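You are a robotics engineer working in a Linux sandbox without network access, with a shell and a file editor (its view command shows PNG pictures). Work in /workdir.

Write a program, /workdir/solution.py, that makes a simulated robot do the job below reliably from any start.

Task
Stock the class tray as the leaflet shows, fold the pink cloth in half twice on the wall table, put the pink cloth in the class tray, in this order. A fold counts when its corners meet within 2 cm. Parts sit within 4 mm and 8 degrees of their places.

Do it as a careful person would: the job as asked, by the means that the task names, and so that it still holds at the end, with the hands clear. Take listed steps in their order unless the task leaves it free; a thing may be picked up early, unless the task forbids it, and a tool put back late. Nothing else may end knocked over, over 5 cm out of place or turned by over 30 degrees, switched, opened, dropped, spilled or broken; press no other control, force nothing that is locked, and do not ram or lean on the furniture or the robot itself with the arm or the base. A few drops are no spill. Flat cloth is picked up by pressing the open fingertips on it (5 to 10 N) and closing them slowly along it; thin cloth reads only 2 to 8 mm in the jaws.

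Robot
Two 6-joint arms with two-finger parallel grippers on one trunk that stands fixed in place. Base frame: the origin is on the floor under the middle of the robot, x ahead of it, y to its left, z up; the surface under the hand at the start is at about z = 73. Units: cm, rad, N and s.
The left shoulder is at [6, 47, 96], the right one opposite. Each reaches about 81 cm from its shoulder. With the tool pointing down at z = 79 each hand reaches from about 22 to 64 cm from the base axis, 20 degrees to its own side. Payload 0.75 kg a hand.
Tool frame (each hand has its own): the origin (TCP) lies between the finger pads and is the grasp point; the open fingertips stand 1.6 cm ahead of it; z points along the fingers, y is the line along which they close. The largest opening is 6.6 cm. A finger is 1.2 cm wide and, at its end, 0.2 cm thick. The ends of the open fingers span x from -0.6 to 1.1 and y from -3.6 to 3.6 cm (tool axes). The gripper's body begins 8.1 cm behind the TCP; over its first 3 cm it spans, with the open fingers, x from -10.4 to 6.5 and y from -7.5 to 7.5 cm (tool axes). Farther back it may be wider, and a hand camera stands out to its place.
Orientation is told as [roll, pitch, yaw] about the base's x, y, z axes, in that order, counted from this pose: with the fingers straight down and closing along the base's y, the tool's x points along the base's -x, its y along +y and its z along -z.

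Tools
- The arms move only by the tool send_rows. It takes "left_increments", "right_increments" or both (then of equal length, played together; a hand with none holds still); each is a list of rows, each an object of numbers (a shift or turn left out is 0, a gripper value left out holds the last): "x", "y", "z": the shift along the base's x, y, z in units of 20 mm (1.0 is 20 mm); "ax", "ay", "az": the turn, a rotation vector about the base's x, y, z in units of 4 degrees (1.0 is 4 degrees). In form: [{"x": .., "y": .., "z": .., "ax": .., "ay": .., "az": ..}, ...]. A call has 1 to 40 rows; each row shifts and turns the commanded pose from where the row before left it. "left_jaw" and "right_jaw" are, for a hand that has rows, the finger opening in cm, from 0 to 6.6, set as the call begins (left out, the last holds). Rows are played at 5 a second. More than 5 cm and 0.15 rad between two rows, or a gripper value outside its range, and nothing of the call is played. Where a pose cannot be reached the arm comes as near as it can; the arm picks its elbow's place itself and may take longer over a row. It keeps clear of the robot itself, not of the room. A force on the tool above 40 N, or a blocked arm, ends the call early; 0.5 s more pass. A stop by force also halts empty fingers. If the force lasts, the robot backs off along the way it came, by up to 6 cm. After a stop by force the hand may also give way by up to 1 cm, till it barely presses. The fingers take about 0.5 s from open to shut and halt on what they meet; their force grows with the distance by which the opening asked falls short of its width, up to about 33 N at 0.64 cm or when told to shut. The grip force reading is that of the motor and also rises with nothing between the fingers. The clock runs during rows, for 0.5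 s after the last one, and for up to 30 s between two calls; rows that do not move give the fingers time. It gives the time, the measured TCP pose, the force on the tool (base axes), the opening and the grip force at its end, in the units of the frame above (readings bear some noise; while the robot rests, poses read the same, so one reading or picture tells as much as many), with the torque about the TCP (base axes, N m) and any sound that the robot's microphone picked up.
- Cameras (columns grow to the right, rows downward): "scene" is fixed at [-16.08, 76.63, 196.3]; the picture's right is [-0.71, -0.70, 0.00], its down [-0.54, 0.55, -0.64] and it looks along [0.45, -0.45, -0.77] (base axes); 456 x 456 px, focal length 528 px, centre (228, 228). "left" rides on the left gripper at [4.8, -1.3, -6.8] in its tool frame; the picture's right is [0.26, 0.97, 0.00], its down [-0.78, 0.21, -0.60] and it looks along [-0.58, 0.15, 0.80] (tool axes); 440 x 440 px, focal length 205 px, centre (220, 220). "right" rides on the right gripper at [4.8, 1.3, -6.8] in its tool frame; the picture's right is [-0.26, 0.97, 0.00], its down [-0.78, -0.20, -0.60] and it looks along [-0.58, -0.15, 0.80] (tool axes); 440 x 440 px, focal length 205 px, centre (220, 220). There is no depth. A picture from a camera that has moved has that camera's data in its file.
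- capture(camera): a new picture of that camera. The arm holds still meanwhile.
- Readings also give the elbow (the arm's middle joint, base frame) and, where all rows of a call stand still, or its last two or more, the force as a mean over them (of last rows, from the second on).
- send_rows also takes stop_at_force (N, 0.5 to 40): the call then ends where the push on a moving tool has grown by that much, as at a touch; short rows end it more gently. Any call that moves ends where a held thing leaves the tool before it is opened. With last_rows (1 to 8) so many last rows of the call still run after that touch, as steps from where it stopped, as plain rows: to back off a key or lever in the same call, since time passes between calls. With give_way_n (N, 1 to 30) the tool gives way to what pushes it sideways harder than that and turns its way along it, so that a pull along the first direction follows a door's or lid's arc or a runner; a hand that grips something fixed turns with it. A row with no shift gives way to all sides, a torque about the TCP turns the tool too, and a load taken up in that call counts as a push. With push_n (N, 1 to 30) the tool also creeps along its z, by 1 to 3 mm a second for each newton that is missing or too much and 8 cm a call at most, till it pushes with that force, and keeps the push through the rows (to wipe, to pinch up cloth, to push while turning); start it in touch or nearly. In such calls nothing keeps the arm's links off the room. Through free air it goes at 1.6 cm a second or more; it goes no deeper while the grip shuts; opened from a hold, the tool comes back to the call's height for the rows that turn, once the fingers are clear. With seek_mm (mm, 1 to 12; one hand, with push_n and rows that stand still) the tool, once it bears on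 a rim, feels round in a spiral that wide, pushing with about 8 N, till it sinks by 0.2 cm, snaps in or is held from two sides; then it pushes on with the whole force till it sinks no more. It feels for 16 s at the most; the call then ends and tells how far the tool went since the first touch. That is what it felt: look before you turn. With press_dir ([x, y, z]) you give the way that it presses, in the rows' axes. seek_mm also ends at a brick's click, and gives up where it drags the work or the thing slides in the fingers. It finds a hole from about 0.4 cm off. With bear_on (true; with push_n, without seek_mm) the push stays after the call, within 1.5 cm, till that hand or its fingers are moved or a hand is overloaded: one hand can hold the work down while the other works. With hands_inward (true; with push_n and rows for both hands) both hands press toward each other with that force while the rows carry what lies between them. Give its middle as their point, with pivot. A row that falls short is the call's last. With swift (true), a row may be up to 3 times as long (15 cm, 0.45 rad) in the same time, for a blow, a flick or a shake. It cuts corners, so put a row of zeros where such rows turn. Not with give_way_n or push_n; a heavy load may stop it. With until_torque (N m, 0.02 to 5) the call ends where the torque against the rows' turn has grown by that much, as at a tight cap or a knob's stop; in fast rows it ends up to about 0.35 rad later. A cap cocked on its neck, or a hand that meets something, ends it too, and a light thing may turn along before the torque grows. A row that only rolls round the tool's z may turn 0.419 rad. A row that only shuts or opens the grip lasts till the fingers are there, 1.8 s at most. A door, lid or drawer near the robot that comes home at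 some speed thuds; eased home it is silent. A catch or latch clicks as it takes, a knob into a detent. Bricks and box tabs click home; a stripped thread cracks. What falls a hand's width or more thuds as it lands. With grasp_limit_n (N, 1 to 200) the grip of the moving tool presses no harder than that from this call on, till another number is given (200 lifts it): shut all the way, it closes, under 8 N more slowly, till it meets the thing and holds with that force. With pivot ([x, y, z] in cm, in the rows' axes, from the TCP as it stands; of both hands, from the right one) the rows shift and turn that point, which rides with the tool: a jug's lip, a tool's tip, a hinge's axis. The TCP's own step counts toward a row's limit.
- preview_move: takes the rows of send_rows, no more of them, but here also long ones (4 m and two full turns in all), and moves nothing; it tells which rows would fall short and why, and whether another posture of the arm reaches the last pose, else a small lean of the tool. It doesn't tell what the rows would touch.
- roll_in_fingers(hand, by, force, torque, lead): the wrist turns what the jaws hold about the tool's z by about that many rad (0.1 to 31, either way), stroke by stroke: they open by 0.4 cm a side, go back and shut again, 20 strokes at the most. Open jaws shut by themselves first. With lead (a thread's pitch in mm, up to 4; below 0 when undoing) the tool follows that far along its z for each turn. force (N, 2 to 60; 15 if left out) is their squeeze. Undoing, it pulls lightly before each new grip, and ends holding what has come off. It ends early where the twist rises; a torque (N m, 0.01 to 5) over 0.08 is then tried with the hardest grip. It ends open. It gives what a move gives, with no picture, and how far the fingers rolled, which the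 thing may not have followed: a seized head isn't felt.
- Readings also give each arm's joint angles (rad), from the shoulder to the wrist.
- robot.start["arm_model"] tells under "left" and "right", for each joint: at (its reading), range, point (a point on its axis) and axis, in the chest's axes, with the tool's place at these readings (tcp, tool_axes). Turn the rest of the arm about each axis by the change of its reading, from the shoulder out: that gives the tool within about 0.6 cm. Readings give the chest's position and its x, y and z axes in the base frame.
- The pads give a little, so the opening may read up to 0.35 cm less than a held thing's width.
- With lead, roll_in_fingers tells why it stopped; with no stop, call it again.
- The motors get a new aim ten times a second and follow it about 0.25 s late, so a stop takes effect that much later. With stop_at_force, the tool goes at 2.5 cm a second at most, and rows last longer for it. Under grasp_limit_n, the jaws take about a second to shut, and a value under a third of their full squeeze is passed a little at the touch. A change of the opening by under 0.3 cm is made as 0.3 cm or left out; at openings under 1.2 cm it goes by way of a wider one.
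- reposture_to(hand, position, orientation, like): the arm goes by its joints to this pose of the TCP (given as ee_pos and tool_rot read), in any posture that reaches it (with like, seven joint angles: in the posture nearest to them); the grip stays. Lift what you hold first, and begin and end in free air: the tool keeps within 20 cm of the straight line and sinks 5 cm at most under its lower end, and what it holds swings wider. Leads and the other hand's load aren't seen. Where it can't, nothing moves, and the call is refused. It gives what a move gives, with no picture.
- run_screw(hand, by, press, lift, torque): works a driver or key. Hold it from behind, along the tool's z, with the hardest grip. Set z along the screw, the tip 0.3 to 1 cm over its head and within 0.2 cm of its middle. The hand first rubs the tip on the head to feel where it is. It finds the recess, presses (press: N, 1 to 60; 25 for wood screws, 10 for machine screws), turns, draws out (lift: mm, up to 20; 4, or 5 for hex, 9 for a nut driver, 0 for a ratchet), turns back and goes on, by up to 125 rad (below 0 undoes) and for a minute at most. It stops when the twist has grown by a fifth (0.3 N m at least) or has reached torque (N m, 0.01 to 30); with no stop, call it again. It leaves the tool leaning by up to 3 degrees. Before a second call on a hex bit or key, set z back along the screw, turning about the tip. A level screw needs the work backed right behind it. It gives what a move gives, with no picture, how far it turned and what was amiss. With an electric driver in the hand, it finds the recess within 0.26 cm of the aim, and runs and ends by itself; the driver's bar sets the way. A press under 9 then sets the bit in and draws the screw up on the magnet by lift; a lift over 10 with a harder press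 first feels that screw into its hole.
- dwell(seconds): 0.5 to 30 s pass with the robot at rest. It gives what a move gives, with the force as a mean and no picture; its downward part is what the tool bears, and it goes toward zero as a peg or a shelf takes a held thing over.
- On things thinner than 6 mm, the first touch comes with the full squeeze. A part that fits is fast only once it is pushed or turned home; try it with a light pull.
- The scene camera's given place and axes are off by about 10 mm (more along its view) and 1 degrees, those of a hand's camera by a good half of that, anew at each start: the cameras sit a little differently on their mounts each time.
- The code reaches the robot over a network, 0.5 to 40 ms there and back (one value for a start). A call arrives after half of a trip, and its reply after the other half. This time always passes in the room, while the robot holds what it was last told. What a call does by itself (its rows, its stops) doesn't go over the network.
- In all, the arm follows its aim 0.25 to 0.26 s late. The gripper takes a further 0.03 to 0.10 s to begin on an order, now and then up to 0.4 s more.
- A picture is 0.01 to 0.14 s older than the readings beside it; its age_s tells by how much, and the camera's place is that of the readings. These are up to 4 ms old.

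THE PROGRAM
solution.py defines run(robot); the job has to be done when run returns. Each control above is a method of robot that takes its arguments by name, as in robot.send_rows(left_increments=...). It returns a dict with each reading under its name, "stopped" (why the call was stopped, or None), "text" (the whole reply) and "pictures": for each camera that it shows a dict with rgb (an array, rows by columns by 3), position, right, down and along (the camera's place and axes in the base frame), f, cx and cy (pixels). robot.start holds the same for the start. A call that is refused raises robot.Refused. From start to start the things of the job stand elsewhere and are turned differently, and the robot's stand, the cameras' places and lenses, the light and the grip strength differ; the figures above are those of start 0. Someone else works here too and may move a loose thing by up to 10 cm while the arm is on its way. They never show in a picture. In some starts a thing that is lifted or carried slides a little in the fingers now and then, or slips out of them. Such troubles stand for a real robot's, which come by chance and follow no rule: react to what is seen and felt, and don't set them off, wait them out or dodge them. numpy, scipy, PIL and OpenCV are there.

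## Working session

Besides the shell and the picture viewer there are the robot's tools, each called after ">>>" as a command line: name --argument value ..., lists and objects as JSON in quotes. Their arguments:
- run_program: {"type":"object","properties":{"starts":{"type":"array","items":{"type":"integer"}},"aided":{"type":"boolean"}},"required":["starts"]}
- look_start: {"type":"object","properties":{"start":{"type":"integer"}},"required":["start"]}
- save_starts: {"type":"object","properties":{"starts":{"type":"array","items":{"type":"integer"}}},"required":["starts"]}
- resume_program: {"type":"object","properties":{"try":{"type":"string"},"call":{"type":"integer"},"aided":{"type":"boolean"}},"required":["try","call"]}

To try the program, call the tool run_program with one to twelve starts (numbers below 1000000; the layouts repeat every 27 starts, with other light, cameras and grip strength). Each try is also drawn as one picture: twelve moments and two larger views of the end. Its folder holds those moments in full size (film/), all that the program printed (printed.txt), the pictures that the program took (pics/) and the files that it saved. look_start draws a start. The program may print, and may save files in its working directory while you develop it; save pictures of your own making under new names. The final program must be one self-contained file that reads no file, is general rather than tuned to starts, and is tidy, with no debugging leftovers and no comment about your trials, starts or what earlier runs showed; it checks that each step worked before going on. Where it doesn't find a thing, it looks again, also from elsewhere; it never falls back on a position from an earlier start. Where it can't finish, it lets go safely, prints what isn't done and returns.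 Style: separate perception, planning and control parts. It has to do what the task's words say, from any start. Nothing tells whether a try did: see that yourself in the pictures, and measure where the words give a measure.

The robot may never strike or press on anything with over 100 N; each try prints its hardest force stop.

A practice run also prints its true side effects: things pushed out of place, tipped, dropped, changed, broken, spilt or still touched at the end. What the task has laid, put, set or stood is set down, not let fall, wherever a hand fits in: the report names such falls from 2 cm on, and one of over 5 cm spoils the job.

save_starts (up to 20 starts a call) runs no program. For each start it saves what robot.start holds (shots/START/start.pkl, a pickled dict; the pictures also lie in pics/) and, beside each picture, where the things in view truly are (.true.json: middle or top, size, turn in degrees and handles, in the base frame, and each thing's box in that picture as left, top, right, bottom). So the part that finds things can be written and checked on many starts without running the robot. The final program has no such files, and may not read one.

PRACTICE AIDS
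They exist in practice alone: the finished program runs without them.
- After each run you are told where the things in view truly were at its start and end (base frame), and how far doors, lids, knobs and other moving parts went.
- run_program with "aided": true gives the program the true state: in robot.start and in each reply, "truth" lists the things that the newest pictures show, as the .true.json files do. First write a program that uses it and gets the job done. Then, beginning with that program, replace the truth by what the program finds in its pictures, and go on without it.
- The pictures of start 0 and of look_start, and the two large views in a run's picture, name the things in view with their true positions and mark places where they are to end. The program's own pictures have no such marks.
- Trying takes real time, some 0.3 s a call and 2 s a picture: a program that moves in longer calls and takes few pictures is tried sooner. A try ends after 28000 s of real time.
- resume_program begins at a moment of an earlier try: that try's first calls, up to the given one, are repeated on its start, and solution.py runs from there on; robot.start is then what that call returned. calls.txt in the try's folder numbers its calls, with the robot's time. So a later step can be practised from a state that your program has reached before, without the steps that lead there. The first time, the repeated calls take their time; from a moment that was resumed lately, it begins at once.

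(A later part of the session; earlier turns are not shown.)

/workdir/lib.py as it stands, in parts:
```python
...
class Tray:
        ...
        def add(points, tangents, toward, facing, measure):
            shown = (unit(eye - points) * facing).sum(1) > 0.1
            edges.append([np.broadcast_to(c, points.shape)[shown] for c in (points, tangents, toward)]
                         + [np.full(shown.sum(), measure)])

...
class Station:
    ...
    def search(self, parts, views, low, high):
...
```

>>> run_program --starts '[270,271,272,273,274,275,276,277,278,279,280,281]' --aided true

```text
start 270: the program ran to its end; ended at 238 s after 162 calls; force stops 0; side effects: none; picture: runs/058_start270/film.png
truly, at the start (base frame, cm): class tray middle [53.4, -29.7, 76.4], turned -93.0 degrees; ribbon spool middle [43.7, 37.9, 74.5], turned 152.0 degrees; ribbon spool middle [48.1, 51.0, 74.2], turned -62.0 degrees; ribbon spool middle [45.3, 25.8, 73.9], turned 90.0 degrees; ribbon spool middle [36.4, 48.5, 74.4], turned -161.0 degrees; ribbon spool middle [73.2, 49.2, 73.9], turned -35.0 degrees; stamen tube middle [35.3, 34.2, 76.4], turned -33.0 degrees; stamen tube middle [38.0, 26.5, 73.9], turned 175.0 degrees; stamen tube middle [51.9, 33.8, 77.0], turned -110.0 degrees; stamen tube middle [72.5, 34.0, 76.4], turned -66.0 degrees; tint pot middle [57.7, 36.3, 75.7], turned -70.0 degrees; tint pot middle [59.5, 43.9, 75.7], turned 123.0 degrees; pink cloth middle [49.1, 2.8, 73.1], its own corners [[35.4, 19.5, 73.1], [34.9, -13.7, 73.1], [62.6, -13.5, 73.1], [63.2, 18.6, 73.1]], 98% lying open; wall table top [56.1, 5.0, 73.0], turned -90.0 degrees; class tray top [47.6, -29.5, 73.5], turned -93.0 degrees; parts board middle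 [52.2, 39.5, 74.1], turned -90.0 degrees
truly, at the end (base frame, cm): class tray middle [53.4, -29.7, 76.4], turned -93.0 degrees; ribbon spool middle [43.7, 37.9, 74.5], turned 152.0 degrees; ribbon spool middle [48.1, 51.0, 74.2], turned -62.0 degrees; ribbon spool middle [45.3, 25.8, 73.9], turned 90.0 degrees; ribbon spool middle [36.4, 48.5, 74.4], turned -161.0 degrees; ribbon spool middle [73.2, 49.2, 73.9], turned -35.0 degrees; stamen tube middle [35.3, 34.2, 76.4], turned -33.0 degrees; stamen tube middle [38.0, 26.5, 73.9], turned 175.0 degrees; stamen tube middle [51.9, 33.8, 77.0], turned -110.0 degrees; stamen tube middle [72.5, 34.0, 76.4], turned -66.0 degrees; tint pot middle [57.7, 36.3, 75.7], turned -70.0 degrees; tint pot middle [59.5, 43.9, 75.7], turned 123.0 degrees; pink cloth middle [46.8, -29.0, 74.0], its own corners [[53.0, -21.0, 73.6], [53.5, -21.6, 74.1], [52.8, -20.7, 73.8], [52.9, -21.5, 73.7]], 24% lying open; wall table top [56.1, 5.0, 73.0], turned -90.0 degrees; class tray top [47.6, -29.5, 73.5], turned -93.0 degrees; parts board middle [52.2, 39.5, 74.1], turned -90.0 degrees

start 271: the program ran to its end; ended at 202 s after 141 calls; force stops 0; side effects: none; picture: runs/058_start271/film.png
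truly, at the start (base frame, cm): class tray middle [58.3, -30.9, 76.4], turned -88.0 degrees; ribbon spool middle [35.8, 43.5, 74.3], turned 88.0 degrees; ribbon spool middle [53.8, 51.9, 73.9], turned 106.0 degrees; ribbon spool middle [40.4, 51.0, 74.2], turned -170.0 degrees; ribbon spool middle [48.6, 32.9, 74.5], turned -166.0 degrees; ribbon spool middle [40.9, 26.0, 73.9], turned -171.0 degrees; stamen tube middle [75.9, 39.3, 76.4], turned 57.0 degrees; stamen tube middle [56.9, 26.4, 73.9], turned 169.0 degrees; stamen tube middle [60.5, 52.0, 76.4], turned 2.0 degrees; stamen tube middle [47.2, 26.2, 76.4], turned -57.0 degrees; tint pot middle [74.5, 48.4, 75.1], turned 117.0 degrees; tint pot middle [53.3, 39.5, 75.7], turned 138.0 degrees; pink cloth middle [51.6, 3.6, 73.1], its own corners [[36.9, 19.6, 73.1], [38.5, -13.7, 73.1], [66.3, -11.8, 73.4], [64.8, 20.3, 73.1]], 100% lying open; wall table top [56.1, 5.0, 73.0], turned -90.0 degrees; class tray top [52.5, -31.0, 73.5], turned -88.0 degrees; parts board middle [52.2, 39.5, 74.1], turned -90.0 degrees
truly, at the end (base frame, cm): class tray middle [58.3, -30.9, 76.4], turned -88.0 degrees; ribbon spool middle [35.8, 43.5, 74.3], turned 88.0 degrees; ribbon spool middle [53.8, 51.9, 73.9], turned 106.0 degrees; ribbon spool middle [40.4, 51.0, 74.2], turned -170.0 degrees; ribbon spool middle [48.6, 33.0, 74.5], turned -166.0 degrees; ribbon spool middle [40.9, 26.0, 73.9], turned -171.0 degrees; stamen tube middle [75.9, 39.3, 76.4], turned 57.0 degrees; stamen tube middle [56.9, 26.4, 73.9], turned 169.0 degrees; stamen tube middle [60.5, 52.0, 76.4], turned 2.0 degrees; stamen tube middle [43.1, 28.7, 74.2], turned 25.0 degrees; tint pot middle [74.5, 48.4, 75.1], turned 117.0 degrees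; tint pot middle [53.3, 39.5, 75.7], turned 138.0 degrees; pink cloth middle [51.7, -30.3, 74.0], its own corners [[56.1, -21.9, 73.6], [58.8, -22.4, 73.6], [56.4, -20.0, 73.6], [56.7, -22.8, 73.6]], 27% lying open; class tray top [52.5, -31.0, 73.5], turned -88.0 degrees; parts board middle [52.2, 39.5, 74.1], turned -90.0 degrees; leaflet middle [72.0, 7.2, 87.7], turned -90.0 degrees

start 272: the program ran to its end; ended at 207 s after 138 calls; force stops 0; side effects: none; picture: runs/058_start272/film.png
truly, at the start (base frame, cm): class tray middle [57.0, -24.6, 76.4], turned -87.0 degrees; ribbon spool middle [52.1, 56.9, 73.9], turned 166.0 degrees; ribbon spool middle [74.0, 44.2, 73.9], turned -91.0 degrees; ribbon spool middle [38.1, 32.3, 73.9], turned -172.0 degrees; ribbon spool middle [50.8, 49.8, 74.5], turned 129.0 degrees; ribbon spool middle [72.7, 52.5, 73.9], turned -101.0 degrees; stamen tube middle [74.0, 36.9, 76.4], turned 88.0 degrees; stamen tube middle [34.1, 54.3, 76.4], turned -94.0 degrees; stamen tube middle [52.4, 30.9, 76.4], turned -92.0 degrees; stamen tube middle [66.8, 39.8, 77.0], turned 174.0 degrees; tint pot middle [63.2, 31.4, 75.1], turned 22.0 degrees; tint pot middle [40.2, 46.0, 75.7], turned -87.0 degrees; pink cloth middle [48.8, 8.4, 73.1], its own corners [[35.8, 25.7, 73.1], [33.9, -7.5, 73.1], [61.6, -8.4, 73.1], [63.6, 23.6, 73.1]], 100% lying open; wall table top [56.0, 10.0, 73.0], turned -90.0 degrees; class tray top [51.2, -24.9, 73.5], turned -87.0 degrees; parts board middle [52.2, 44.5, 74.1], turned -90.0 degrees
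truly, at the end (base frame, cm): class tray middle [57.0, -24.6, 76.4], turned -87.0 degrees; ribbon spool middle [52.1, 56.9, 73.9], turned 166.0 degrees; ribbon spool middle [74.0, 44.2, 73.9], turned -91.0 degrees; ribbon spool middle [38.1, 32.3, 73.9], turned -172.0 degrees; ribbon spool middle [50.8, 49.8, 74.5], turned 129.0 degrees; ribbon spool middle [72.7, 52.5, 73.9], turned -101.0 degrees; stamen tube middle [74.0, 36.9, 76.4], turned 88.0 degrees; stamen tube middle [34.1, 54.3, 76.4], turned -94.0 degrees; stamen tube middle [52.4, 30.9, 76.4], turned -92.0 degrees; stamen tube middle [66.8, 39.8, 77.0], turned 174.0 degrees; tint pot middle [63.2, 31.4, 75.1], turned 22.0 degrees; tint pot middle [40.2, 46.0, 75.7], turned -87.0 degrees; pink cloth middle [41.6, 13.5, 73.6], its own corners [[47.3, 20.1, 73.1], [49.9, 21.6, 73.3], [47.1, 23.0, 73.1], [47.3, 18.9, 73.1]], 26% lying open; wall table top [56.0, 10.0, 73.0], turned -90.0 degrees; class tray top [51.2, -24.9, 73.5], turned -87.0 degrees; parts board middle [52.2, 44.5, 74.1], turned -90.0 degrees

start 273: the program ran to its end; ended at 240 s after 162 calls; force stops 0; side effects: none; picture: runs/058_start273/film.png
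truly, at the start (base frame, cm): class tray middle [51.9, -31.5, 76.4], turned -90.0 degrees; ribbon spool middle [51.1, 30.3, 74.5], turned -39.0 degrees; ribbon spool middle [44.3, 42.1, 74.5], turned 59.0 degrees; ribbon spool middle [42.8, 28.4, 74.3], turned -56.0 degrees; ribbon spool middle [66.1, 29.9, 73.9], turned 19.0 degrees; ribbon spool middle [69.2, 39.4, 73.9], turned 43.0 degrees; stamen tube middle [31.8, 31.0, 77.0], turned -46.0 degrees; stamen tube middle [36.4, 29.8, 77.0], turned 139.0 degrees; stamen tube middle [48.8, 51.8, 76.4], turned -14.0 degrees; stamen tube middle [69.7, 50.5, 76.4], turned -81.0 degrees; tint pot middle [33.9, 52.8, 75.1], turned 10.0 degrees; tint pot middle [42.2, 52.1, 75.1], turned -87.0 degrees; pink cloth middle [45.5, 3.9, 73.1], its own corners [[30.0, 19.0, 73.1], [33.2, -14.0, 73.1], [60.7, -10.8, 73.1], [57.8, 21.2, 73.1]], 99% lying open; wall table top [51.0, 5.0, 73.0], turned -90.0 degrees; class tray top [46.1, -31.5, 73.5], turned -90.0 degrees; parts board middle [46.7, 38.9, 74.1], turned -90.0 degrees
truly, at the end (base frame, cm): class tray middle [51.9, -31.5, 76.4], turned -90.0 degrees; ribbon spool middle [51.1, 30.3, 74.5], turned -39.0 degrees; ribbon spool middle [44.3, 42.2, 74.5], turned 59.0 degrees; ribbon spool middle [43.0, 28.5, 74.3], turned -57.0 degrees; ribbon spool middle [66.1, 29.9, 73.9], turned 19.0 degrees; ribbon spool middle [69.2, 39.4, 73.9], turned 43.0 degrees; stamen tube middle [31.8, 31.0, 77.0], turned -46.0 degrees; stamen tube middle [36.4, 29.8, 77.0], turned 139.0 degrees; stamen tube middle [48.8, 51.8, 76.4], turned -14.0 degrees; stamen tube middle [69.7, 50.5, 76.4], turned -81.0 degrees; tint pot middle [33.9, 52.8, 75.1], turned 10.0 degrees; tint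 pot middle [42.2, 52.1, 75.1], turned -87.0 degrees; pink cloth middle [45.0, -32.4, 74.2], its own corners [[49.9, -24.6, 73.6], [52.6, -26.3, 74.1], [52.6, -24.3, 73.6], [52.0, -26.0, 73.6]], 26% lying open; wall table top [51.0, 5.0, 73.0], turned -90.0 degrees; class tray top [46.1, -31.5, 73.5], turned -90.0 degrees; parts board middle [46.7, 38.9, 74.1], turned -90.0 degrees

start 274: the program ran to its end; ended at 242 s after 162 calls; force stops 0; side effects: none; picture: runs/058_start274/film.png
truly, at the start (base frame, cm): class tray middle [55.1, -29.8, 76.4], turned -89.0 degrees; ribbon spool middle [72.6, 33.5, 73.9], turned -86.0 degrees; ribbon spool middle [46.5, 51.0, 74.2], turned -174.0 degrees; ribbon spool middle [37.5, 48.3, 74.5], turned 25.0 degrees; ribbon spool middle [55.9, 44.5, 74.5], turned 56.0 degrees; ribbon spool middle [55.8, 30.5, 74.5], turned 139.0 degrees; stamen tube middle [56.1, 36.4, 77.0], turned -92.0 degrees; stamen tube middle [64.4, 52.1, 76.4], turned 81.0 degrees; stamen tube middle [33.4, 34.4, 76.4], turned 56.0 degrees; stamen tube middle [57.8, 52.2, 76.4], turned 152.0 degrees; tint pot middle [73.7, 43.4, 75.1], turned -152.0 degrees; tint pot middle [72.5, 52.7, 75.1], turned -40.0 degrees; pink cloth middle [48.2, 8.0, 73.1], its own corners [[34.5, 24.7, 73.1], [34.0, -8.5, 73.1], [61.7, -8.3, 73.1], [62.3, 23.8, 73.1]], 98% lying open; class tray top [49.3, -29.9, 73.5], turned -89.0 degrees; parts board middle [52.2, 39.5, 74.1], turned -90.0 degrees; leaflet middle [72.5, 6.7, 87.7], turned -91.0 degrees
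truly, at the end (base frame, cm): class tray middle [55.1, -29.8, 76.4], turned -89.0 degrees; ribbon spool middle [72.6, 33.5, 73.9], turned -86.0 degrees; ribbon spool middle [46.5, 51.0, 74.2], turned -174.0 degrees; ribbon spool middle [37.5, 48.3, 74.5], turned 25.0 degrees; ribbon spool middle [55.9, 44.5, 74.5], turned 56.0 degrees; ribbon spool middle [55.8, 30.5, 74.5], turned 139.0 degrees; stamen tube middle [64.4, 52.1, 76.4], turned 81.0 degrees; stamen tube middle [33.4, 34.4, 76.4], turned 56.0 degrees; stamen tube middle [57.8, 52.2, 76.4], turned 152.0 degrees; tint pot middle [73.7, 43.4, 75.1], turned -152.0 degrees; tint pot middle [72.5, 52.7, 75.1], turned -40.0 degrees; pink cloth middle [47.9, -29.8, 74.1], its own corners [[52.6, -21.7, 73.6], [53.0, -21.4, 74.7], [50.5, -25.0, 73.9], [52.9, -22.7, 73.6]], 24% lying open; wall table top [56.1, 5.0, 73.0], turned -90.0 degrees; class tray top [49.3, -29.9, 73.5], turned -89.0 degrees; parts board middle [52.2, 39.5, 74.1], turned -90.0 degrees; leaflet middle [72.5, 6.7, 87.7], turned -91.0 degrees

start 275: the program ran to its end; ended at 429 s after 262 calls; force stops 0; side effects: none; picture: runs/058_start275/film.png
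truly, at the start (base frame, cm): class tray middle [58.0, -25.3, 76.4], turned -87.0 degrees; ribbon spool middle [48.1, 50.5, 74.5], turned 157.0 degrees; ribbon spool middle [74.6, 40.5, 73.9], turned -40.0 degrees; ribbon spool middle [45.7, 31.8, 73.9], turned 47.0 degrees; ribbon spool middle [59.6, 52.3, 74.5], turned -175.0 degrees; ribbon spool middle [69.0, 53.4, 74.3], turned 155.0 degrees; stamen tube middle [54.5, 30.7, 76.4], turned 79.0 degrees; stamen tube middle [53.0, 41.4, 77.0], turned -12.0 degrees; stamen tube middle [42.0, 58.5, 73.8], turned 0.0 degrees; stamen tube middle [54.5, 48.4, 77.0], turned 117.0 degrees; tint pot middle [57.1, 42.2, 75.7], turned -116.0 degrees; tint pot middle [47.6, 57.7, 75.1], turned 47.0 degrees; pink cloth middle [46.7, 11.4, 73.1], its own corners [[32.8, 27.9, 73.1], [32.8, -5.3, 73.1], [60.4, -4.7, 73.1], [60.6, 27.4, 73.1]], 98% lying open; wall table top [56.0, 10.0, 73.0], turned -90.0 degrees; class tray top [52.3, -25.5, 73.5], turned -87.0 degrees; parts board middle [52.2, 44.5, 74.1], turned -90.0 degrees
truly, at the end (base frame, cm): class tray middle [58.0, -25.3, 76.4], turned -87.0 degrees; ribbon spool middle [48.1, 50.5, 74.5], turned 157.0 degrees; ribbon spool middle [74.6, 40.5, 73.9], turned -40.0 degrees; ribbon spool middle [45.8, 32.0, 73.9], turned 47.0 degrees; ribbon spool middle [59.6, 52.3, 74.5], turned -175.0 degrees; ribbon spool middle [69.0, 53.4, 74.3], turned 155.0 degrees; stamen tube middle [54.5, 30.7, 76.4], turned 79.0 degrees; stamen tube middle [53.0, 41.4, 77.0], turned -12.0 degrees; stamen tube middle [42.0, 58.5, 73.8], turned 0.0 degrees; stamen tube middle [54.5, 48.4, 77.0], turned 117.0 degrees; tint pot middle [57.1, 42.2, 75.7], turned -116.0 degrees; tint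 pot middle [47.6, 57.7, 75.1], turned 47.0 degrees; pink cloth middle [43.3, 16.5, 73.5], its own corners [[46.5, 24.0, 73.1], [47.8, 26.8, 73.2], [46.5, 27.9, 73.1], [47.1, 23.8, 73.1]], 27% lying open; class tray top [52.3, -25.5, 73.5], turned -87.0 degrees; parts board middle [52.2, 44.5, 74.1], turned -90.0 degrees

start 276: the program ran to its end; ended at 237 s after 162 calls; force stops 0; side effects: none; picture: runs/058_start276/film.png
truly, at the start (base frame, cm): class tray middle [54.1, -35.1, 76.4], turned 96.0 degrees; ribbon spool middle [31.1, 22.8, 74.2], turned 25.0 degrees; ribbon spool middle [40.9, 46.0, 74.2], turned -35.0 degrees; ribbon spool middle [30.4, 37.5, 74.3], turned -5.0 degrees; ribbon spool middle [69.5, 35.1, 73.9], turned -56.0 degrees; ribbon spool middle [54.4, 47.5, 73.9], turned -151.0 degrees; stamen tube middle [44.8, 29.5, 77.0], turned 24.0 degrees; stamen tube middle [66.1, 31.8, 73.8], turned 87.0 degrees; stamen tube middle [53.5, 26.3, 77.0], turned -6.0 degrees; stamen tube middle [44.4, 35.8, 77.0], turned -97.0 degrees; tint pot middle [32.3, 30.1, 75.7], turned -103.0 degrees; tint pot middle [68.1, 42.4, 75.1], turned -100.0 degrees; pink cloth middle [45.7, 1.5, 73.1], its own corners [[31.8, 18.0, 73.1], [31.7, -15.2, 73.1], [59.4, -14.6, 73.1], [59.6, 17.5, 73.1]], 98% lying open; wall table top [51.0, 0.0, 73.0], turned -90.0 degrees; class tray top [59.8, -34.5, 73.5], turned 96.0 degrees; parts board middle [47.2, 34.5, 74.1], turned -90.0 degrees
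truly, at the end (base frame, cm): class tray middle [54.1, -35.1, 76.4], turned 96.0 degrees; ribbon spool middle [31.1, 22.8, 74.2], turned 25.0 degrees; ribbon spool middle [40.9, 46.0, 74.2], turned -35.0 degrees; ribbon spool middle [30.4, 37.5, 74.3], turned -5.0 degrees; ribbon spool middle [69.5, 35.1, 73.9], turned -56.0 degrees; ribbon spool middle [54.4, 47.5, 73.9], turned -151.0 degrees; stamen tube middle [44.8, 29.5, 77.0], turned 24.0 degrees; stamen tube middle [66.1, 31.8, 73.8], turned 87.0 degrees; stamen tube middle [53.5, 26.3, 77.0], turned -6.0 degrees; stamen tube middle [44.4, 35.8, 77.0], turned -97.0 degrees; tint pot middle [32.3, 30.1, 75.7], turned -103.0 degrees; tint pot middle [68.1, 42.4, 75.1], turned -100.0 degrees; pink cloth middle [57.9, -33.8, 74.0], its own corners [[62.8, -27.3, 73.6], [61.0, -24.0, 74.0], [62.6, -23.2, 74.7], [62.6, -27.0, 73.6]], 28% lying open; wall table top [51.0, 0.0, 73.0], turned -90.0 degrees; class tray top [59.8, -34.5, 73.5], turned 96.0 degrees; parts board middle [47.2, 34.5, 74.1], turned -90.0 degrees

start 277: the program ran to its end; ended at 240 s after 162 calls; force stops 0; side effects: none; picture: runs/058_start277/film.png
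truly, at the start (base frame, cm): class tray middle [54.5, -26.6, 76.4], turned -91.0 degrees; ribbon spool middle [42.5, 40.8, 74.5], turned -165.0 degrees; ribbon spool middle [68.8, 44.6, 73.9], turned -164.0 degrees; ribbon spool middle [32.8, 49.5, 74.5], turned 48.0 degrees; ribbon spool middle [31.1, 57.0, 73.9], turned -33.0 degrees; ribbon spool middle [52.8, 47.0, 74.5], turned -5.0 degrees; stamen tube middle [53.0, 30.0, 76.4], turned -48.0 degrees; stamen tube middle [38.2, 56.5, 76.4], turned -63.0 degrees; stamen tube middle [51.9, 41.3, 77.0], turned -133.0 degrees; stamen tube middle [69.1, 54.2, 76.4], turned -60.0 degrees; tint pot middle [43.8, 56.1, 75.1], turned -10.0 degrees; tint pot middle [46.5, 31.4, 74.3], turned 5.0 degrees; pink cloth middle [42.4, 10.4, 73.1], its own corners [[28.1, 26.6, 73.1], [28.8, -6.6, 73.1], [56.5, -5.4, 73.1], [56.0, 26.7, 73.1]], 98% lying open; wall table top [51.0, 10.0, 73.0], turned -90.0 degrees; class tray top [48.8, -26.5, 73.5], turned -91.0 degrees; parts board middle [47.2, 44.5, 74.1], turned -90.0 degrees
truly, at the end (base frame, cm): class tray middle [54.5, -26.6, 76.4], turned -91.0 degrees; ribbon spool middle [42.5, 40.8, 74.5], turned -165.0 degrees; ribbon spool middle [68.8, 44.6, 73.9], turned -164.0 degrees; ribbon spool middle [32.8, 49.5, 74.5], turned 48.0 degrees; ribbon spool middle [31.1, 57.0, 73.9], turned -33.0 degrees; ribbon spool middle [52.8, 47.0, 74.5], turned -5.0 degrees; stamen tube middle [53.0, 30.0, 76.4], turned -48.0 degrees; stamen tube middle [38.2, 56.5, 76.4], turned -63.0 degrees; stamen tube middle [51.9, 41.3, 77.0], turned -133.0 degrees; stamen tube middle [69.1, 54.2, 76.4], turned -60.0 degrees; tint pot middle [43.8, 56.1, 75.1], turned -10.0 degrees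; tint pot middle [46.5, 31.4, 74.3], turned 5.0 degrees; pink cloth middle [46.7, -26.5, 74.1], its own corners [[51.6, -20.5, 73.6], [54.4, -17.7, 73.6], [51.5, -15.6, 74.6], [51.8, -21.2, 73.7]], 28% lying open; wall table top [51.0, 10.0, 73.0], turned -90.0 degrees; class tray top [48.8, -26.5, 73.5], turned -91.0 degrees; parts board middle [47.2, 44.5, 74.1], turned -90.0 degrees

start 278: the program ran to its end; ended at 237 s after 162 calls; force stops 0; side effects: none; picture: runs/058_start278/film.png
truly, at the start (base frame, cm): class tray middle [51.4, -34.0, 76.4], turned -88.0 degrees; ribbon spool middle [33.2, 46.8, 73.9], turned -4.0 degrees; ribbon spool middle [39.4, 37.7, 74.5], turned -78.0 degrees; ribbon spool middle [50.1, 23.2, 74.2], turned 14.0 degrees; ribbon spool middle [44.4, 49.2, 73.9], turned 100.0 degrees; ribbon spool middle [51.2, 31.5, 74.5], turned 122.0 degrees; stamen tube middle [28.8, 40.1, 76.4], turned 18.0 degrees; stamen tube middle [34.4, 28.7, 77.0], turned -81.0 degrees; stamen tube middle [68.0, 40.3, 76.4], turned -100.0 degrees; stamen tube middle [33.6, 38.5, 77.0], turned 139.0 degrees; tint pot middle [44.3, 30.5, 75.7], turned 82.0 degrees; tint pot middle [38.6, 27.1, 75.7], turned -45.0 degrees; pink cloth middle [44.7, -2.9, 73.1], its own corners [[29.9, 12.8, 73.1], [31.7, -20.3, 73.1], [59.3, -18.2, 73.1], [57.7, 13.8, 73.1]], 99% lying open; wall table top [51.0, 0.0, 73.0], turned -90.0 degrees; leaflet middle [67.0, 1.2, 87.7], turned -91.0 degrees
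truly, at the end (base frame, cm): class tray middle [51.4, -34.0, 76.4], turned -88.0 degrees; ribbon spool middle [33.2, 46.8, 73.9], turned -4.0 degrees; ribbon spool middle [39.4, 37.7, 74.5], turned -78.0 degrees; ribbon spool middle [50.1, 23.2, 74.2], turned 14.0 degrees; ribbon spool middle [44.4, 49.2, 73.9], turned 100.0 degrees; ribbon spool middle [51.2, 31.5, 74.5], turned 122.0 degrees; stamen tube middle [28.8, 40.1, 76.4], turned 18.0 degrees; stamen tube middle [34.4, 28.7, 77.0], turned -81.0 degrees; stamen tube middle [68.0, 40.3, 76.4], turned -100.0 degrees; stamen tube middle [33.6, 38.5, 77.0], turned 139.0 degrees; tint pot middle [44.3, 30.5, 75.7], turned 82.0 degrees; tint pot middle [38.6, 27.1, 75.7], turned -45.0 degrees; pink cloth middle [45.0, -33.6, 73.9], its own corners [[51.4, -25.7, 73.6], [51.8, -26.1, 74.1], [51.1, -25.8, 73.8], [51.6, -26.3, 73.6]], 23% lying open; wall table top [51.0, 0.0, 73.0], turned -90.0 degrees; class tray top [45.6, -34.2, 73.5], turned -88.0 degrees; parts board middle [47.2, 34.5, 74.1], turned -90.0 degrees

start 279: the program ran to its end; ended at 240 s after 162 calls; force stops 0; side effects: none; picture: runs/058_start279/film.png
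truly, at the start (base frame, cm): class tray middle [55.5, -29.2, 76.4], turned -89.0 degrees; ribbon spool middle [43.2, 26.3, 73.9], turned 86.0 degrees; ribbon spool middle [48.1, 45.2, 74.5], turned -62.0 degrees; ribbon spool middle [38.8, 32.4, 74.5], turned 3.0 degrees; ribbon spool middle [58.2, 37.9, 74.5], turned -66.0 degrees; ribbon spool middle [57.0, 47.8, 74.5], turned -164.0 degrees; stamen tube middle [77.0, 37.8, 76.4], turned -12.0 degrees; stamen tube middle [65.8, 31.2, 77.0], turned 8.0 degrees; stamen tube middle [37.0, 51.1, 76.4], turned 142.0 degrees; stamen tube middle [72.3, 34.2, 76.4], turned 17.0 degrees; tint pot middle [61.3, 30.8, 75.7], turned -177.0 degrees; tint pot middle [70.4, 52.3, 75.1], turned -5.0 degrees; pink cloth middle [46.6, 1.2, 73.1], its own corners [[32.8, 17.8, 73.1], [32.5, -15.4, 73.1], [60.2, -15.0, 73.1], [60.6, 17.1, 73.1]], 99% lying open; class tray top [49.8, -29.3, 73.5], turned -89.0 degrees
truly, at the end (base frame, cm): class tray middle [55.5, -29.2, 76.4], turned -89.0 degrees; ribbon spool middle [43.2, 26.3, 73.9], turned 86.0 degrees; ribbon spool middle [48.1, 45.2, 74.5], turned -62.0 degrees; ribbon spool middle [38.8, 32.4, 74.5], turned 3.0 degrees; ribbon spool middle [58.2, 37.9, 74.5], turned -66.0 degrees; ribbon spool middle [57.0, 47.8, 74.5], turned -164.0 degrees; stamen tube middle [77.0, 37.8, 76.4], turned -12.0 degrees; stamen tube middle [65.8, 31.2, 77.0], turned 8.0 degrees; stamen tube middle [37.0, 51.1, 76.4], turned 142.0 degrees; stamen tube middle [72.3, 34.2, 76.4], turned 17.0 degrees; tint pot middle [61.3, 30.8, 75.7], turned -177.0 degrees; tint pot middle [70.4, 52.3, 75.1], turned -5.0 degrees; pink cloth middle [48.7, -28.3, 74.1], its own corners [[54.6, -21.2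, 73.6], [54.5, -21.5, 74.1], [52.3, -22.1, 73.8], [54.6, -20.2, 73.6]], 25% lying open; wall table top [56.1, 5.0, 73.0], turned -90.0 degrees; class tray top [49.8, -29.3, 73.5], turned -89.0 degrees; parts board middle [52.2, 39.5, 74.1], turned -90.0 degrees

start 280: the program ran to its end; ended at 236 s after 162 calls; force stops 0; side effects: none; picture: runs/058_start280/film.png
truly, at the start (base frame, cm): class tray middle [57.0, -39.4, 76.4], turned -90.0 degrees; ribbon spool middle [35.7, 25.1, 74.3], turned 1.0 degrees; ribbon spool middle [47.2, 17.1, 73.9], turned -57.0 degrees; ribbon spool middle [34.9, 35.7, 74.2], turned -27.0 degrees; ribbon spool middle [56.9, 21.9, 74.5], turned 44.0 degrees; ribbon spool middle [59.4, 30.6, 74.5], turned 50.0 degrees; stamen tube middle [71.1, 26.8, 73.8], turned 89.0 degrees; stamen tube middle [64.2, 14.1, 76.4], turned -87.0 degrees; stamen tube middle [37.3, 41.8, 76.4], turned 129.0 degrees; stamen tube middle [75.1, 33.4, 76.4], turned -65.0 degrees; tint pot middle [41.9, 33.0, 75.7], turned -7.0 degrees; tint pot middle [50.6, 31.7, 75.7], turned -15.0 degrees; pink cloth middle [50.6, -5.6, 73.1], its own corners [[38.4, 12.2, 73.1], [35.0, -20.8, 73.1], [62.6, -23.0, 73.1], [66.1, 8.9, 73.1]], 99% lying open; wall table top [56.0, -5.0, 73.0], turned -90.0 degrees; class tray top [51.3, -39.4, 73.5], turned -90.0 degrees; parts board middle [52.2, 29.5, 74.1], turned -90.0 degrees
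truly, at the end (base frame, cm): class tray middle [57.0, -39.4, 76.4], turned -90.0 degrees; ribbon spool middle [35.7, 25.1, 74.3], turned 1.0 degrees; ribbon spool middle [47.3, 17.4, 73.9], turned -57.0 degrees; ribbon spool middle [34.9, 35.7, 74.2], turned -27.0 degrees; ribbon spool middle [56.9, 21.9, 74.5], turned 44.0 degrees; ribbon spool middle [59.4, 30.6, 74.5], turned 50.0 degrees; stamen tube middle [71.1, 26.8, 73.8], turned 89.0 degrees; stamen tube middle [64.2, 14.1, 76.4], turned -87.0 degrees; stamen tube middle [37.3, 41.8, 76.4], turned 129.0 degrees; stamen tube middle [75.1, 33.4, 76.4], turned -65.0 degrees; tint pot middle [41.9, 33.0, 75.7], turned -7.0 degrees; tint pot middle [50.6, 31.7, 75.7], turned -15.0 degrees; pink cloth middle [51.2, -38.2, 73.9], its own corners [[57.6, -30.3, 73.6], [58.4, -31.6, 74.3], [57.3, -29.8, 73.9], [57.9, -30.7, 73.6]], 24% lying open; wall table top [56.0, -5.0, 73.0], turned -90.0 degrees; class tray top [51.3, -39.4, 73.5], turned -90.0 degrees; parts board middle [52.2, 29.5, 74.1], turned -90.0 degrees

start 281: the program ran to its end; ended at 239 s after 162 calls; force stops 0; side effects: none; picture: runs/058_start281/film.png
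truly, at the start (base frame, cm): class tray middle [49.5, -26.5, 76.4], turned -91.0 degrees; ribbon spool middle [32.8, 58.9, 73.9], turned -67.0 degrees; ribbon spool middle [41.3, 57.9, 73.9], turned 71.0 degrees; ribbon spool middle [29.8, 48.5, 74.2], turned 97.0 degrees; ribbon spool middle [67.4, 44.4, 73.9], turned 115.0 degrees; ribbon spool middle [36.9, 45.5, 74.5], turned -173.0 degrees; stamen tube middle [56.1, 43.2, 77.0], turned -44.0 degrees; stamen tube middle [46.2, 46.2, 77.0], turned 144.0 degrees; stamen tube middle [61.6, 50.9, 77.0], turned -179.0 degrees; stamen tube middle [47.2, 30.2, 76.4], turned 177.0 degrees; tint pot middle [32.6, 31.5, 74.3], turned -171.0 degrees; tint pot middle [56.9, 56.0, 75.1], turned -115.0 degrees; pink cloth middle [44.3, 8.7, 73.1], its own corners [[29.0, 24.0, 73.1], [31.8, -9.1, 73.1], [59.3, -6.2, 73.1], [56.8, 25.8, 73.1]], 99% lying open; wall table top [51.0, 10.0, 73.0], turned -90.0 degrees; class tray top [43.7, -26.4, 73.5], turned -91.0 degrees; parts board middle [47.2, 44.5, 74.1], turned -90.0 degrees
truly, at the end (base frame, cm): class tray middle [49.5, -26.5, 76.4], turned -91.0 degrees; ribbon spool middle [32.8, 58.9, 73.9], turned -67.0 degrees; ribbon spool middle [41.3, 57.9, 73.9], turned 71.0 degrees; ribbon spool middle [29.8, 48.5, 74.2], turned 97.0 degrees; ribbon spool middle [67.4, 44.4, 73.9], turned 115.0 degrees; ribbon spool middle [36.9, 45.5, 74.5], turned -173.0 degrees; stamen tube middle [56.1, 43.2, 77.0], turned -44.0 degrees; stamen tube middle [46.2, 46.2, 77.0], turned 144.0 degrees; stamen tube middle [61.6, 50.9, 77.0], turned -179.0 degrees; stamen tube middle [50.3, 31.9, 73.9], turned 122.0 degrees; tint pot middle [32.6, 31.5, 74.3], turned -171.0 degrees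; tint pot middle [56.9, 56.0, 75.1], turned -115.0 degrees; pink cloth middle [42.6, -26.1, 74.1], its own corners [[48.5, -19.3, 73.6], [48.6, -17.7, 74.1], [46.9, -20.0, 73.8], [48.5, -19.9, 73.6]], 25% lying open; wall table top [51.0, 10.0, 73.0], turned -90.0 degrees; class tray top [43.7, -26.4, 73.5], turned -91.0 degrees; parts board middle [47.2, 44.5, 74.1], turned -90.0 degrees
```

```bash
cd /workdir && cat > t32.py <<'E'
import sys,glob,re,numpy as np
np.set_printoptions(precision=1,suppress=True,linewidth=220,floatmode='fixed')
def corners(l):
    m=re.search(r'((?:-?[\d.]+ ){3}\| (?:-?[\d.]+ ){3}\| (?:-?[\d.]+ ){3}\| (?:-?[\d.]+ ){3})spread',l)
    return None if not m else np.array([list(map(float,p.split())) for p in m.group(1).split('|')])
def f(a): return '('+' '.join(f'{v:.1f}' for v in a)+')'
def sp(c): return np.linalg.norm(c[:,None]-c,axis=2).max()
if __name__=='__main__':
  for d in sorted(glob.glob(f'runs/{sys.argv[1]}_start*')):
    out=[d.split('start')[-1]];seen=set()
    for l in open(d+'/out.txt'):
        c=corners(l);w=l.split()
        if w and w[0]=='grab': out.append('w'+','.join(re.findall(r'\]\), ([\d.]+),',l)))
        if re.search('TROUBLE|STOP|Trouble:|Error|FAILED|UNFOLD|LOST|SHORT',l): out.append('!'+l.strip()[:38])
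        if w and w[0]=='spine': out.append('sw'+w[1])
        if c is None or len(w)<2: continue
        t=w[1]
        if t=='strip' and t not in seen: out.append(f'strip L{f((c[3]-c[0])[:2])} R{f(c[2]-c[1])}')
        if t=='side':
            v=[np.array(list(map(float,x.split()))) for x in re.findall(r'\[([^\]]*)\]',l)]
            out.append(f'\n    side {f(c[1])}{f(c[2])} hang{f(v[1])} pred{f(v[-1])} lyErr{f((v[0]-c[0])[:2])}')
        if t=='grip': out.append(f'grip {f(c[1])}{f(c[2])}\n   ')
        if t in('done','shut','in') or (t=='packet' and 'in' in seen and 'P' not in seen):
            out.append(f'{t} {f((c[1]-c[0])[:2])}{f((c[2]-c[0])[:2])}{f((c[3]-c[0])[:2])} S{sp(c):.1f}' if t!='in' else '')
            if t=='packet': seen.add('P')
        seen.add(t)
    print(' '.join(out))
E
python t32.py 058; tail -qn1 runs/058*/out.txt | head -3
```

```text
270 w0.24,0.24 strip L(0.0 -0.6) R(0.0 0.3 0.1) 
    side (-6.3 -1.7 10.8)(-6.5 -2.3 10.8) hang(-6.3 -2.3 11.0) pred(-6.3 -2.1 10.5) lyErr(0.1 -0.1) grip (-5.9 -1.4 11.1)(-6.5 -2.2 10.9)
    done (0.8 0.3)(0.7 0.1)(0.0 -0.5) S1.2 sw0.32 shut (0.8 -0.8)(0.5 0.0)(0.0 -0.5) S1.3  packet (0.5 -0.6)(-0.2 0.3)(-0.1 -0.5) S1.2
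271 w0.24,0.31 strip L(0.3 -0.9) R(-0.6 -0.4 0.1) 
    side (-6.8 -0.8 10.7)(-6.5 -0.2 13.5) hang(-6.3 -0.2 13.4) pred(-6.3 -2.1 9.8) lyErr(0.5 0.2) grip (-5.8 -0.3 10.9)(-6.3 0.2 13.6)
    done (2.6 -1.0)(0.5 1.9)(0.5 -0.9) S3.6 sw0.24 shut (2.6 -0.9)(0.6 2.0)(0.4 -0.8) S3.5  packet (2.7 -0.5)(0.3 1.9)(0.6 -0.9) S3.4
272 w0.36,0.25 !LOST AIM right [ 0.23 -4.89  2.99 -0.2 strip L(0.0 -1.2) R(-1.5 -0.1 0.6) 
    side (-8.4 -1.6 11.6)(-9.4 -1.1 15.0) hang(-6.2 -0.8 14.2) pred(-6.2 -2.0 10.3) lyErr(0.2 0.9) grip (-5.4 -0.1 12.7)(-6.0 -3.1 14.3)
    done (2.6 1.5)(-0.2 2.9)(0.0 -1.2) S4.1 !<run_path>.Trouble: the second fold di
273 w0.23,0.27 strip L(2.1 -1.2) R(0.1 -0.4 0.1) 
    side (-7.6 -3.2 9.7)(-7.1 -1.2 11.0) hang(-6.2 -1.4 10.6) pred(-6.2 -2.2 10.2) lyErr(1.9 -0.2) grip (-5.7 -2.6 9.7)(-5.8 -0.4 11.2)
    done (2.4 -1.5)(2.4 0.6)(2.1 -1.1) S2.9 sw0.84 shut (2.4 -1.6)(2.4 0.5)(2.1 -1.2) S2.9  packet (2.7 -1.7)(2.7 0.3)(2.1 -1.4) S3.2
274 w0.23,0.21 strip L(0.2 -0.6) R(-0.2 0.0 0.1) 
    side (-9.0 -2.1 10.4)(-10.7 -2.9 11.1) hang(-6.4 -3.5 9.0) pred(-6.4 -2.3 9.8) lyErr(0.1 0.1) grip (-6.4 -3.0 10.4)(-6.5 -7.7 10.0)
    done (0.1 1.4)(-1.1 -2.8)(0.3 -0.7) S4.4 sw0.34 shut (0.6 0.8)(-1.2 -3.0)(0.3 -0.6) S4.2  packet (0.4 0.3)(-2.1 -3.3)(0.3 -1.0) S4.5
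275 !LOST AIM left [ 4.71  7.44 -6.31 -5.71 !LOST AIM right [   5.87   13.99  -15.6 !LOST AIM left [ 3.42  7.8  -5.33 -6.82 !LOST AIM right [   5.33   14.87  -15.4 !LOST AIM left [ 4.81  7.38 -6.81 -5.07 !LOST AIM right [   6.08   14.45  -16.0 !LOST AIM left [ 3.19  6.89 -5.1  -5.63 !LOST AIM right [   5.13   13.9   -14.9 !LOST AIM left [ 5.09  7.11 -5.75 -6.81 !LOST AIM right [   5.61   13.29  -14.7 !LOST AIM left [ 3.62  7.58 -5.19 -7.26 !LOST AIM right [   5.2    14.2   -14.7 !LOST AIM left [ 0.27 -4.9   0.07  2.21 !LOST AIM right [-0.11 -6.66  1.97 -2.7 w0.22,0.25 strip L(0.4 -0.4) R(0.3 0.3 0.0) 
    side (-9.3 -2.7 10.6)(-10.4 -3.7 11.0) hang(-6.3 -4.2 9.1) pred(-6.3 -1.4 10.8) lyErr(0.7 0.1) grip (-6.9 -1.5 11.2)(-6.5 -6.7 10.7)
    !LOST AIM right [  -0.24   15.88  -14.8 done (1.3 2.8)(0.0 3.9)(0.6 -0.2) S4.1 !LOST AIM right [  2.83  30.04 -35.54   !LOST AIM right [  2.48  35.41 -47.33   !LOST AIM right [  2.2   37.43 -52.53   !LOST AIM right [  1.98  37.41 -53.12   !LOST AIM right [  1.81  37.6  -53.29   sw0.00 shut (1.3 2.8)(0.0 3.9)(0.6 -0.2) S4.1 !LOST AIM right [  1.89  28.96 -41.21   !LOST AIM right [  1.59  33.29 -50.97   !LOST AIM right [  1.29  36.84 -58.56   !LOST AIM right [  1.08  36.69 -58.63   !LOST AIM right [  0.95  36.73 -58.56   sw0.00 shut (1.3 2.8)(0.0 3.9)(0.6 -0.2) S4.1 !LOST AIM right [  2.04  29.34 -42.07   !LOST AIM right [  1.75  34.08 -52.64   !LOST AIM right [  1.44  36.99 -58.83   !LOST AIM right [  1.21  36.86 -58.98   !LOST AIM right [  1.03  36.94 -58.99   sw0.00 shut (1.3 2.8)(0.0 3.9)(0.6 -0.2) S4.1 !LOST AIM right [ 0.59 -4.1  -0.57  0.0  packet (1.3 2.8)(0.0 3.9)(0.6 -0.2) S4.1 !<run_path>.Trouble: the folded cloth i
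276 w0.26,0.3 strip L(-0.1 0.4) R(3.3 1.4 0.0) 
    side (-8.8 -2.5 10.0)(-11.6 -3.6 7.8) hang(-6.3 -4.5 7.6) pred(-6.3 -2.2 10.0) lyErr(-0.2 0.8) grip (-6.1 -3.2 9.9)(-6.2 -9.6 7.7)
    done (-2.4 4.1)(-0.7 3.4)(-0.1 0.5) S5.3 sw0.37 shut (-2.2 3.7)(-0.5 2.7)(-0.1 0.5) S4.9  packet (-1.8 3.3)(-0.2 4.1)(-0.2 0.3) S4.2
277 w0.27,0.23 strip L(0.3 -0.8) R(-1.3 0.0 0.1) 
    side (-8.4 -1.5 11.3)(-12.0 -5.3 13.3) hang(-6.1 -2.3 10.7) pred(-6.1 -2.0 10.6) lyErr(0.7 -0.3) grip (-5.5 1.1 12.1)(-6.6 -6.5 12.2)
    done (0.3 2.6)(-2.5 -2.1)(0.3 -0.8) S5.5 sw0.23 shut (0.5 2.4)(-2.7 -2.0)(0.3 -0.8) S5.5  packet (2.8 2.8)(-0.1 4.9)(0.2 -0.7) S5.7
278 w0.24,0.27 strip L(0.4 -0.7) R(-0.1 0.2 0.1) 
    side (-7.9 -1.6 10.2)(-9.1 -3.2 9.8) hang(-6.4 -2.4 9.9) pred(-6.4 -2.2 9.8) lyErr(0.5 0.0) grip (-5.8 -1.5 10.4)(-6.2 -2.6 10.1)
    done (0.4 0.7)(0.1 0.0)(0.4 -0.7) S1.4 sw0.22 shut (0.6 0.0)(0.2 -0.3)(0.4 -0.6) S0.7  packet (0.4 -0.4)(-0.3 -0.1)(0.2 -0.6) S0.8
279 w0.24,0.17 strip L(0.1 0.7) R(4.3 1.8 0.0) 
    side (-7.7 -0.8 10.9)(-11.6 -1.1 9.0) hang(-6.2 -1.7 10.4) pred(-6.2 -2.0 10.5) lyErr(0.3 0.4) grip (-6.5 -0.9 10.9)(-6.6 -6.5 7.8)
    done (0.0 1.0)(-2.9 -0.9)(0.2 0.8) S3.5 sw0.17 shut (0.1 0.6)(-2.8 -1.1)(0.2 0.8) S3.6  packet (-0.1 -0.3)(-2.3 -0.9)(0.0 1.0) S3.0
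280 w0.26,0.24 strip L(0.4 -0.5) R(0.2 0.3 0.0) 
    side (-7.0 -1.6 10.7)(-7.7 -2.7 10.4) hang(-6.2 -2.2 10.8) pred(-6.2 -2.1 10.2) lyErr(0.6 0.1) grip (-5.5 -1.5 10.7)(-6.1 -2.2 10.5)
    done (0.7 0.3)(0.5 0.0)(0.5 -0.4) S1.3 sw0.94 shut (0.6 -0.9)(0.3 -0.3)(0.5 -0.4) S1.8  packet (0.8 -1.3)(-0.3 0.5)(0.3 -0.4) S2.1
281 w0.24,0.24 strip L(0.1 -0.8) R(-0.9 0.2 0.1) 
    side (-7.8 -1.1 11.5)(-11.0 -4.7 12.5) hang(-6.3 -1.3 11.0) pred(-6.3 -1.9 10.5) lyErr(0.1 0.4) grip (-5.1 0.5 12.3)(-6.3 -5.6 11.8)
    done (-0.3 1.8)(-1.4 -1.4)(0.2 -0.7) S3.4 sw0.86 shut (-0.4 1.7)(-1.4 -1.4)(0.2 -0.7) S3.3  packet (0.1 1.6)(-1.6 -0.7)(0.0 -0.6) S2.9
end 162 238.10 409.16 5.27
end 141 202.20 359.03 5.11
end 138 207.10 346.62 5.25
```

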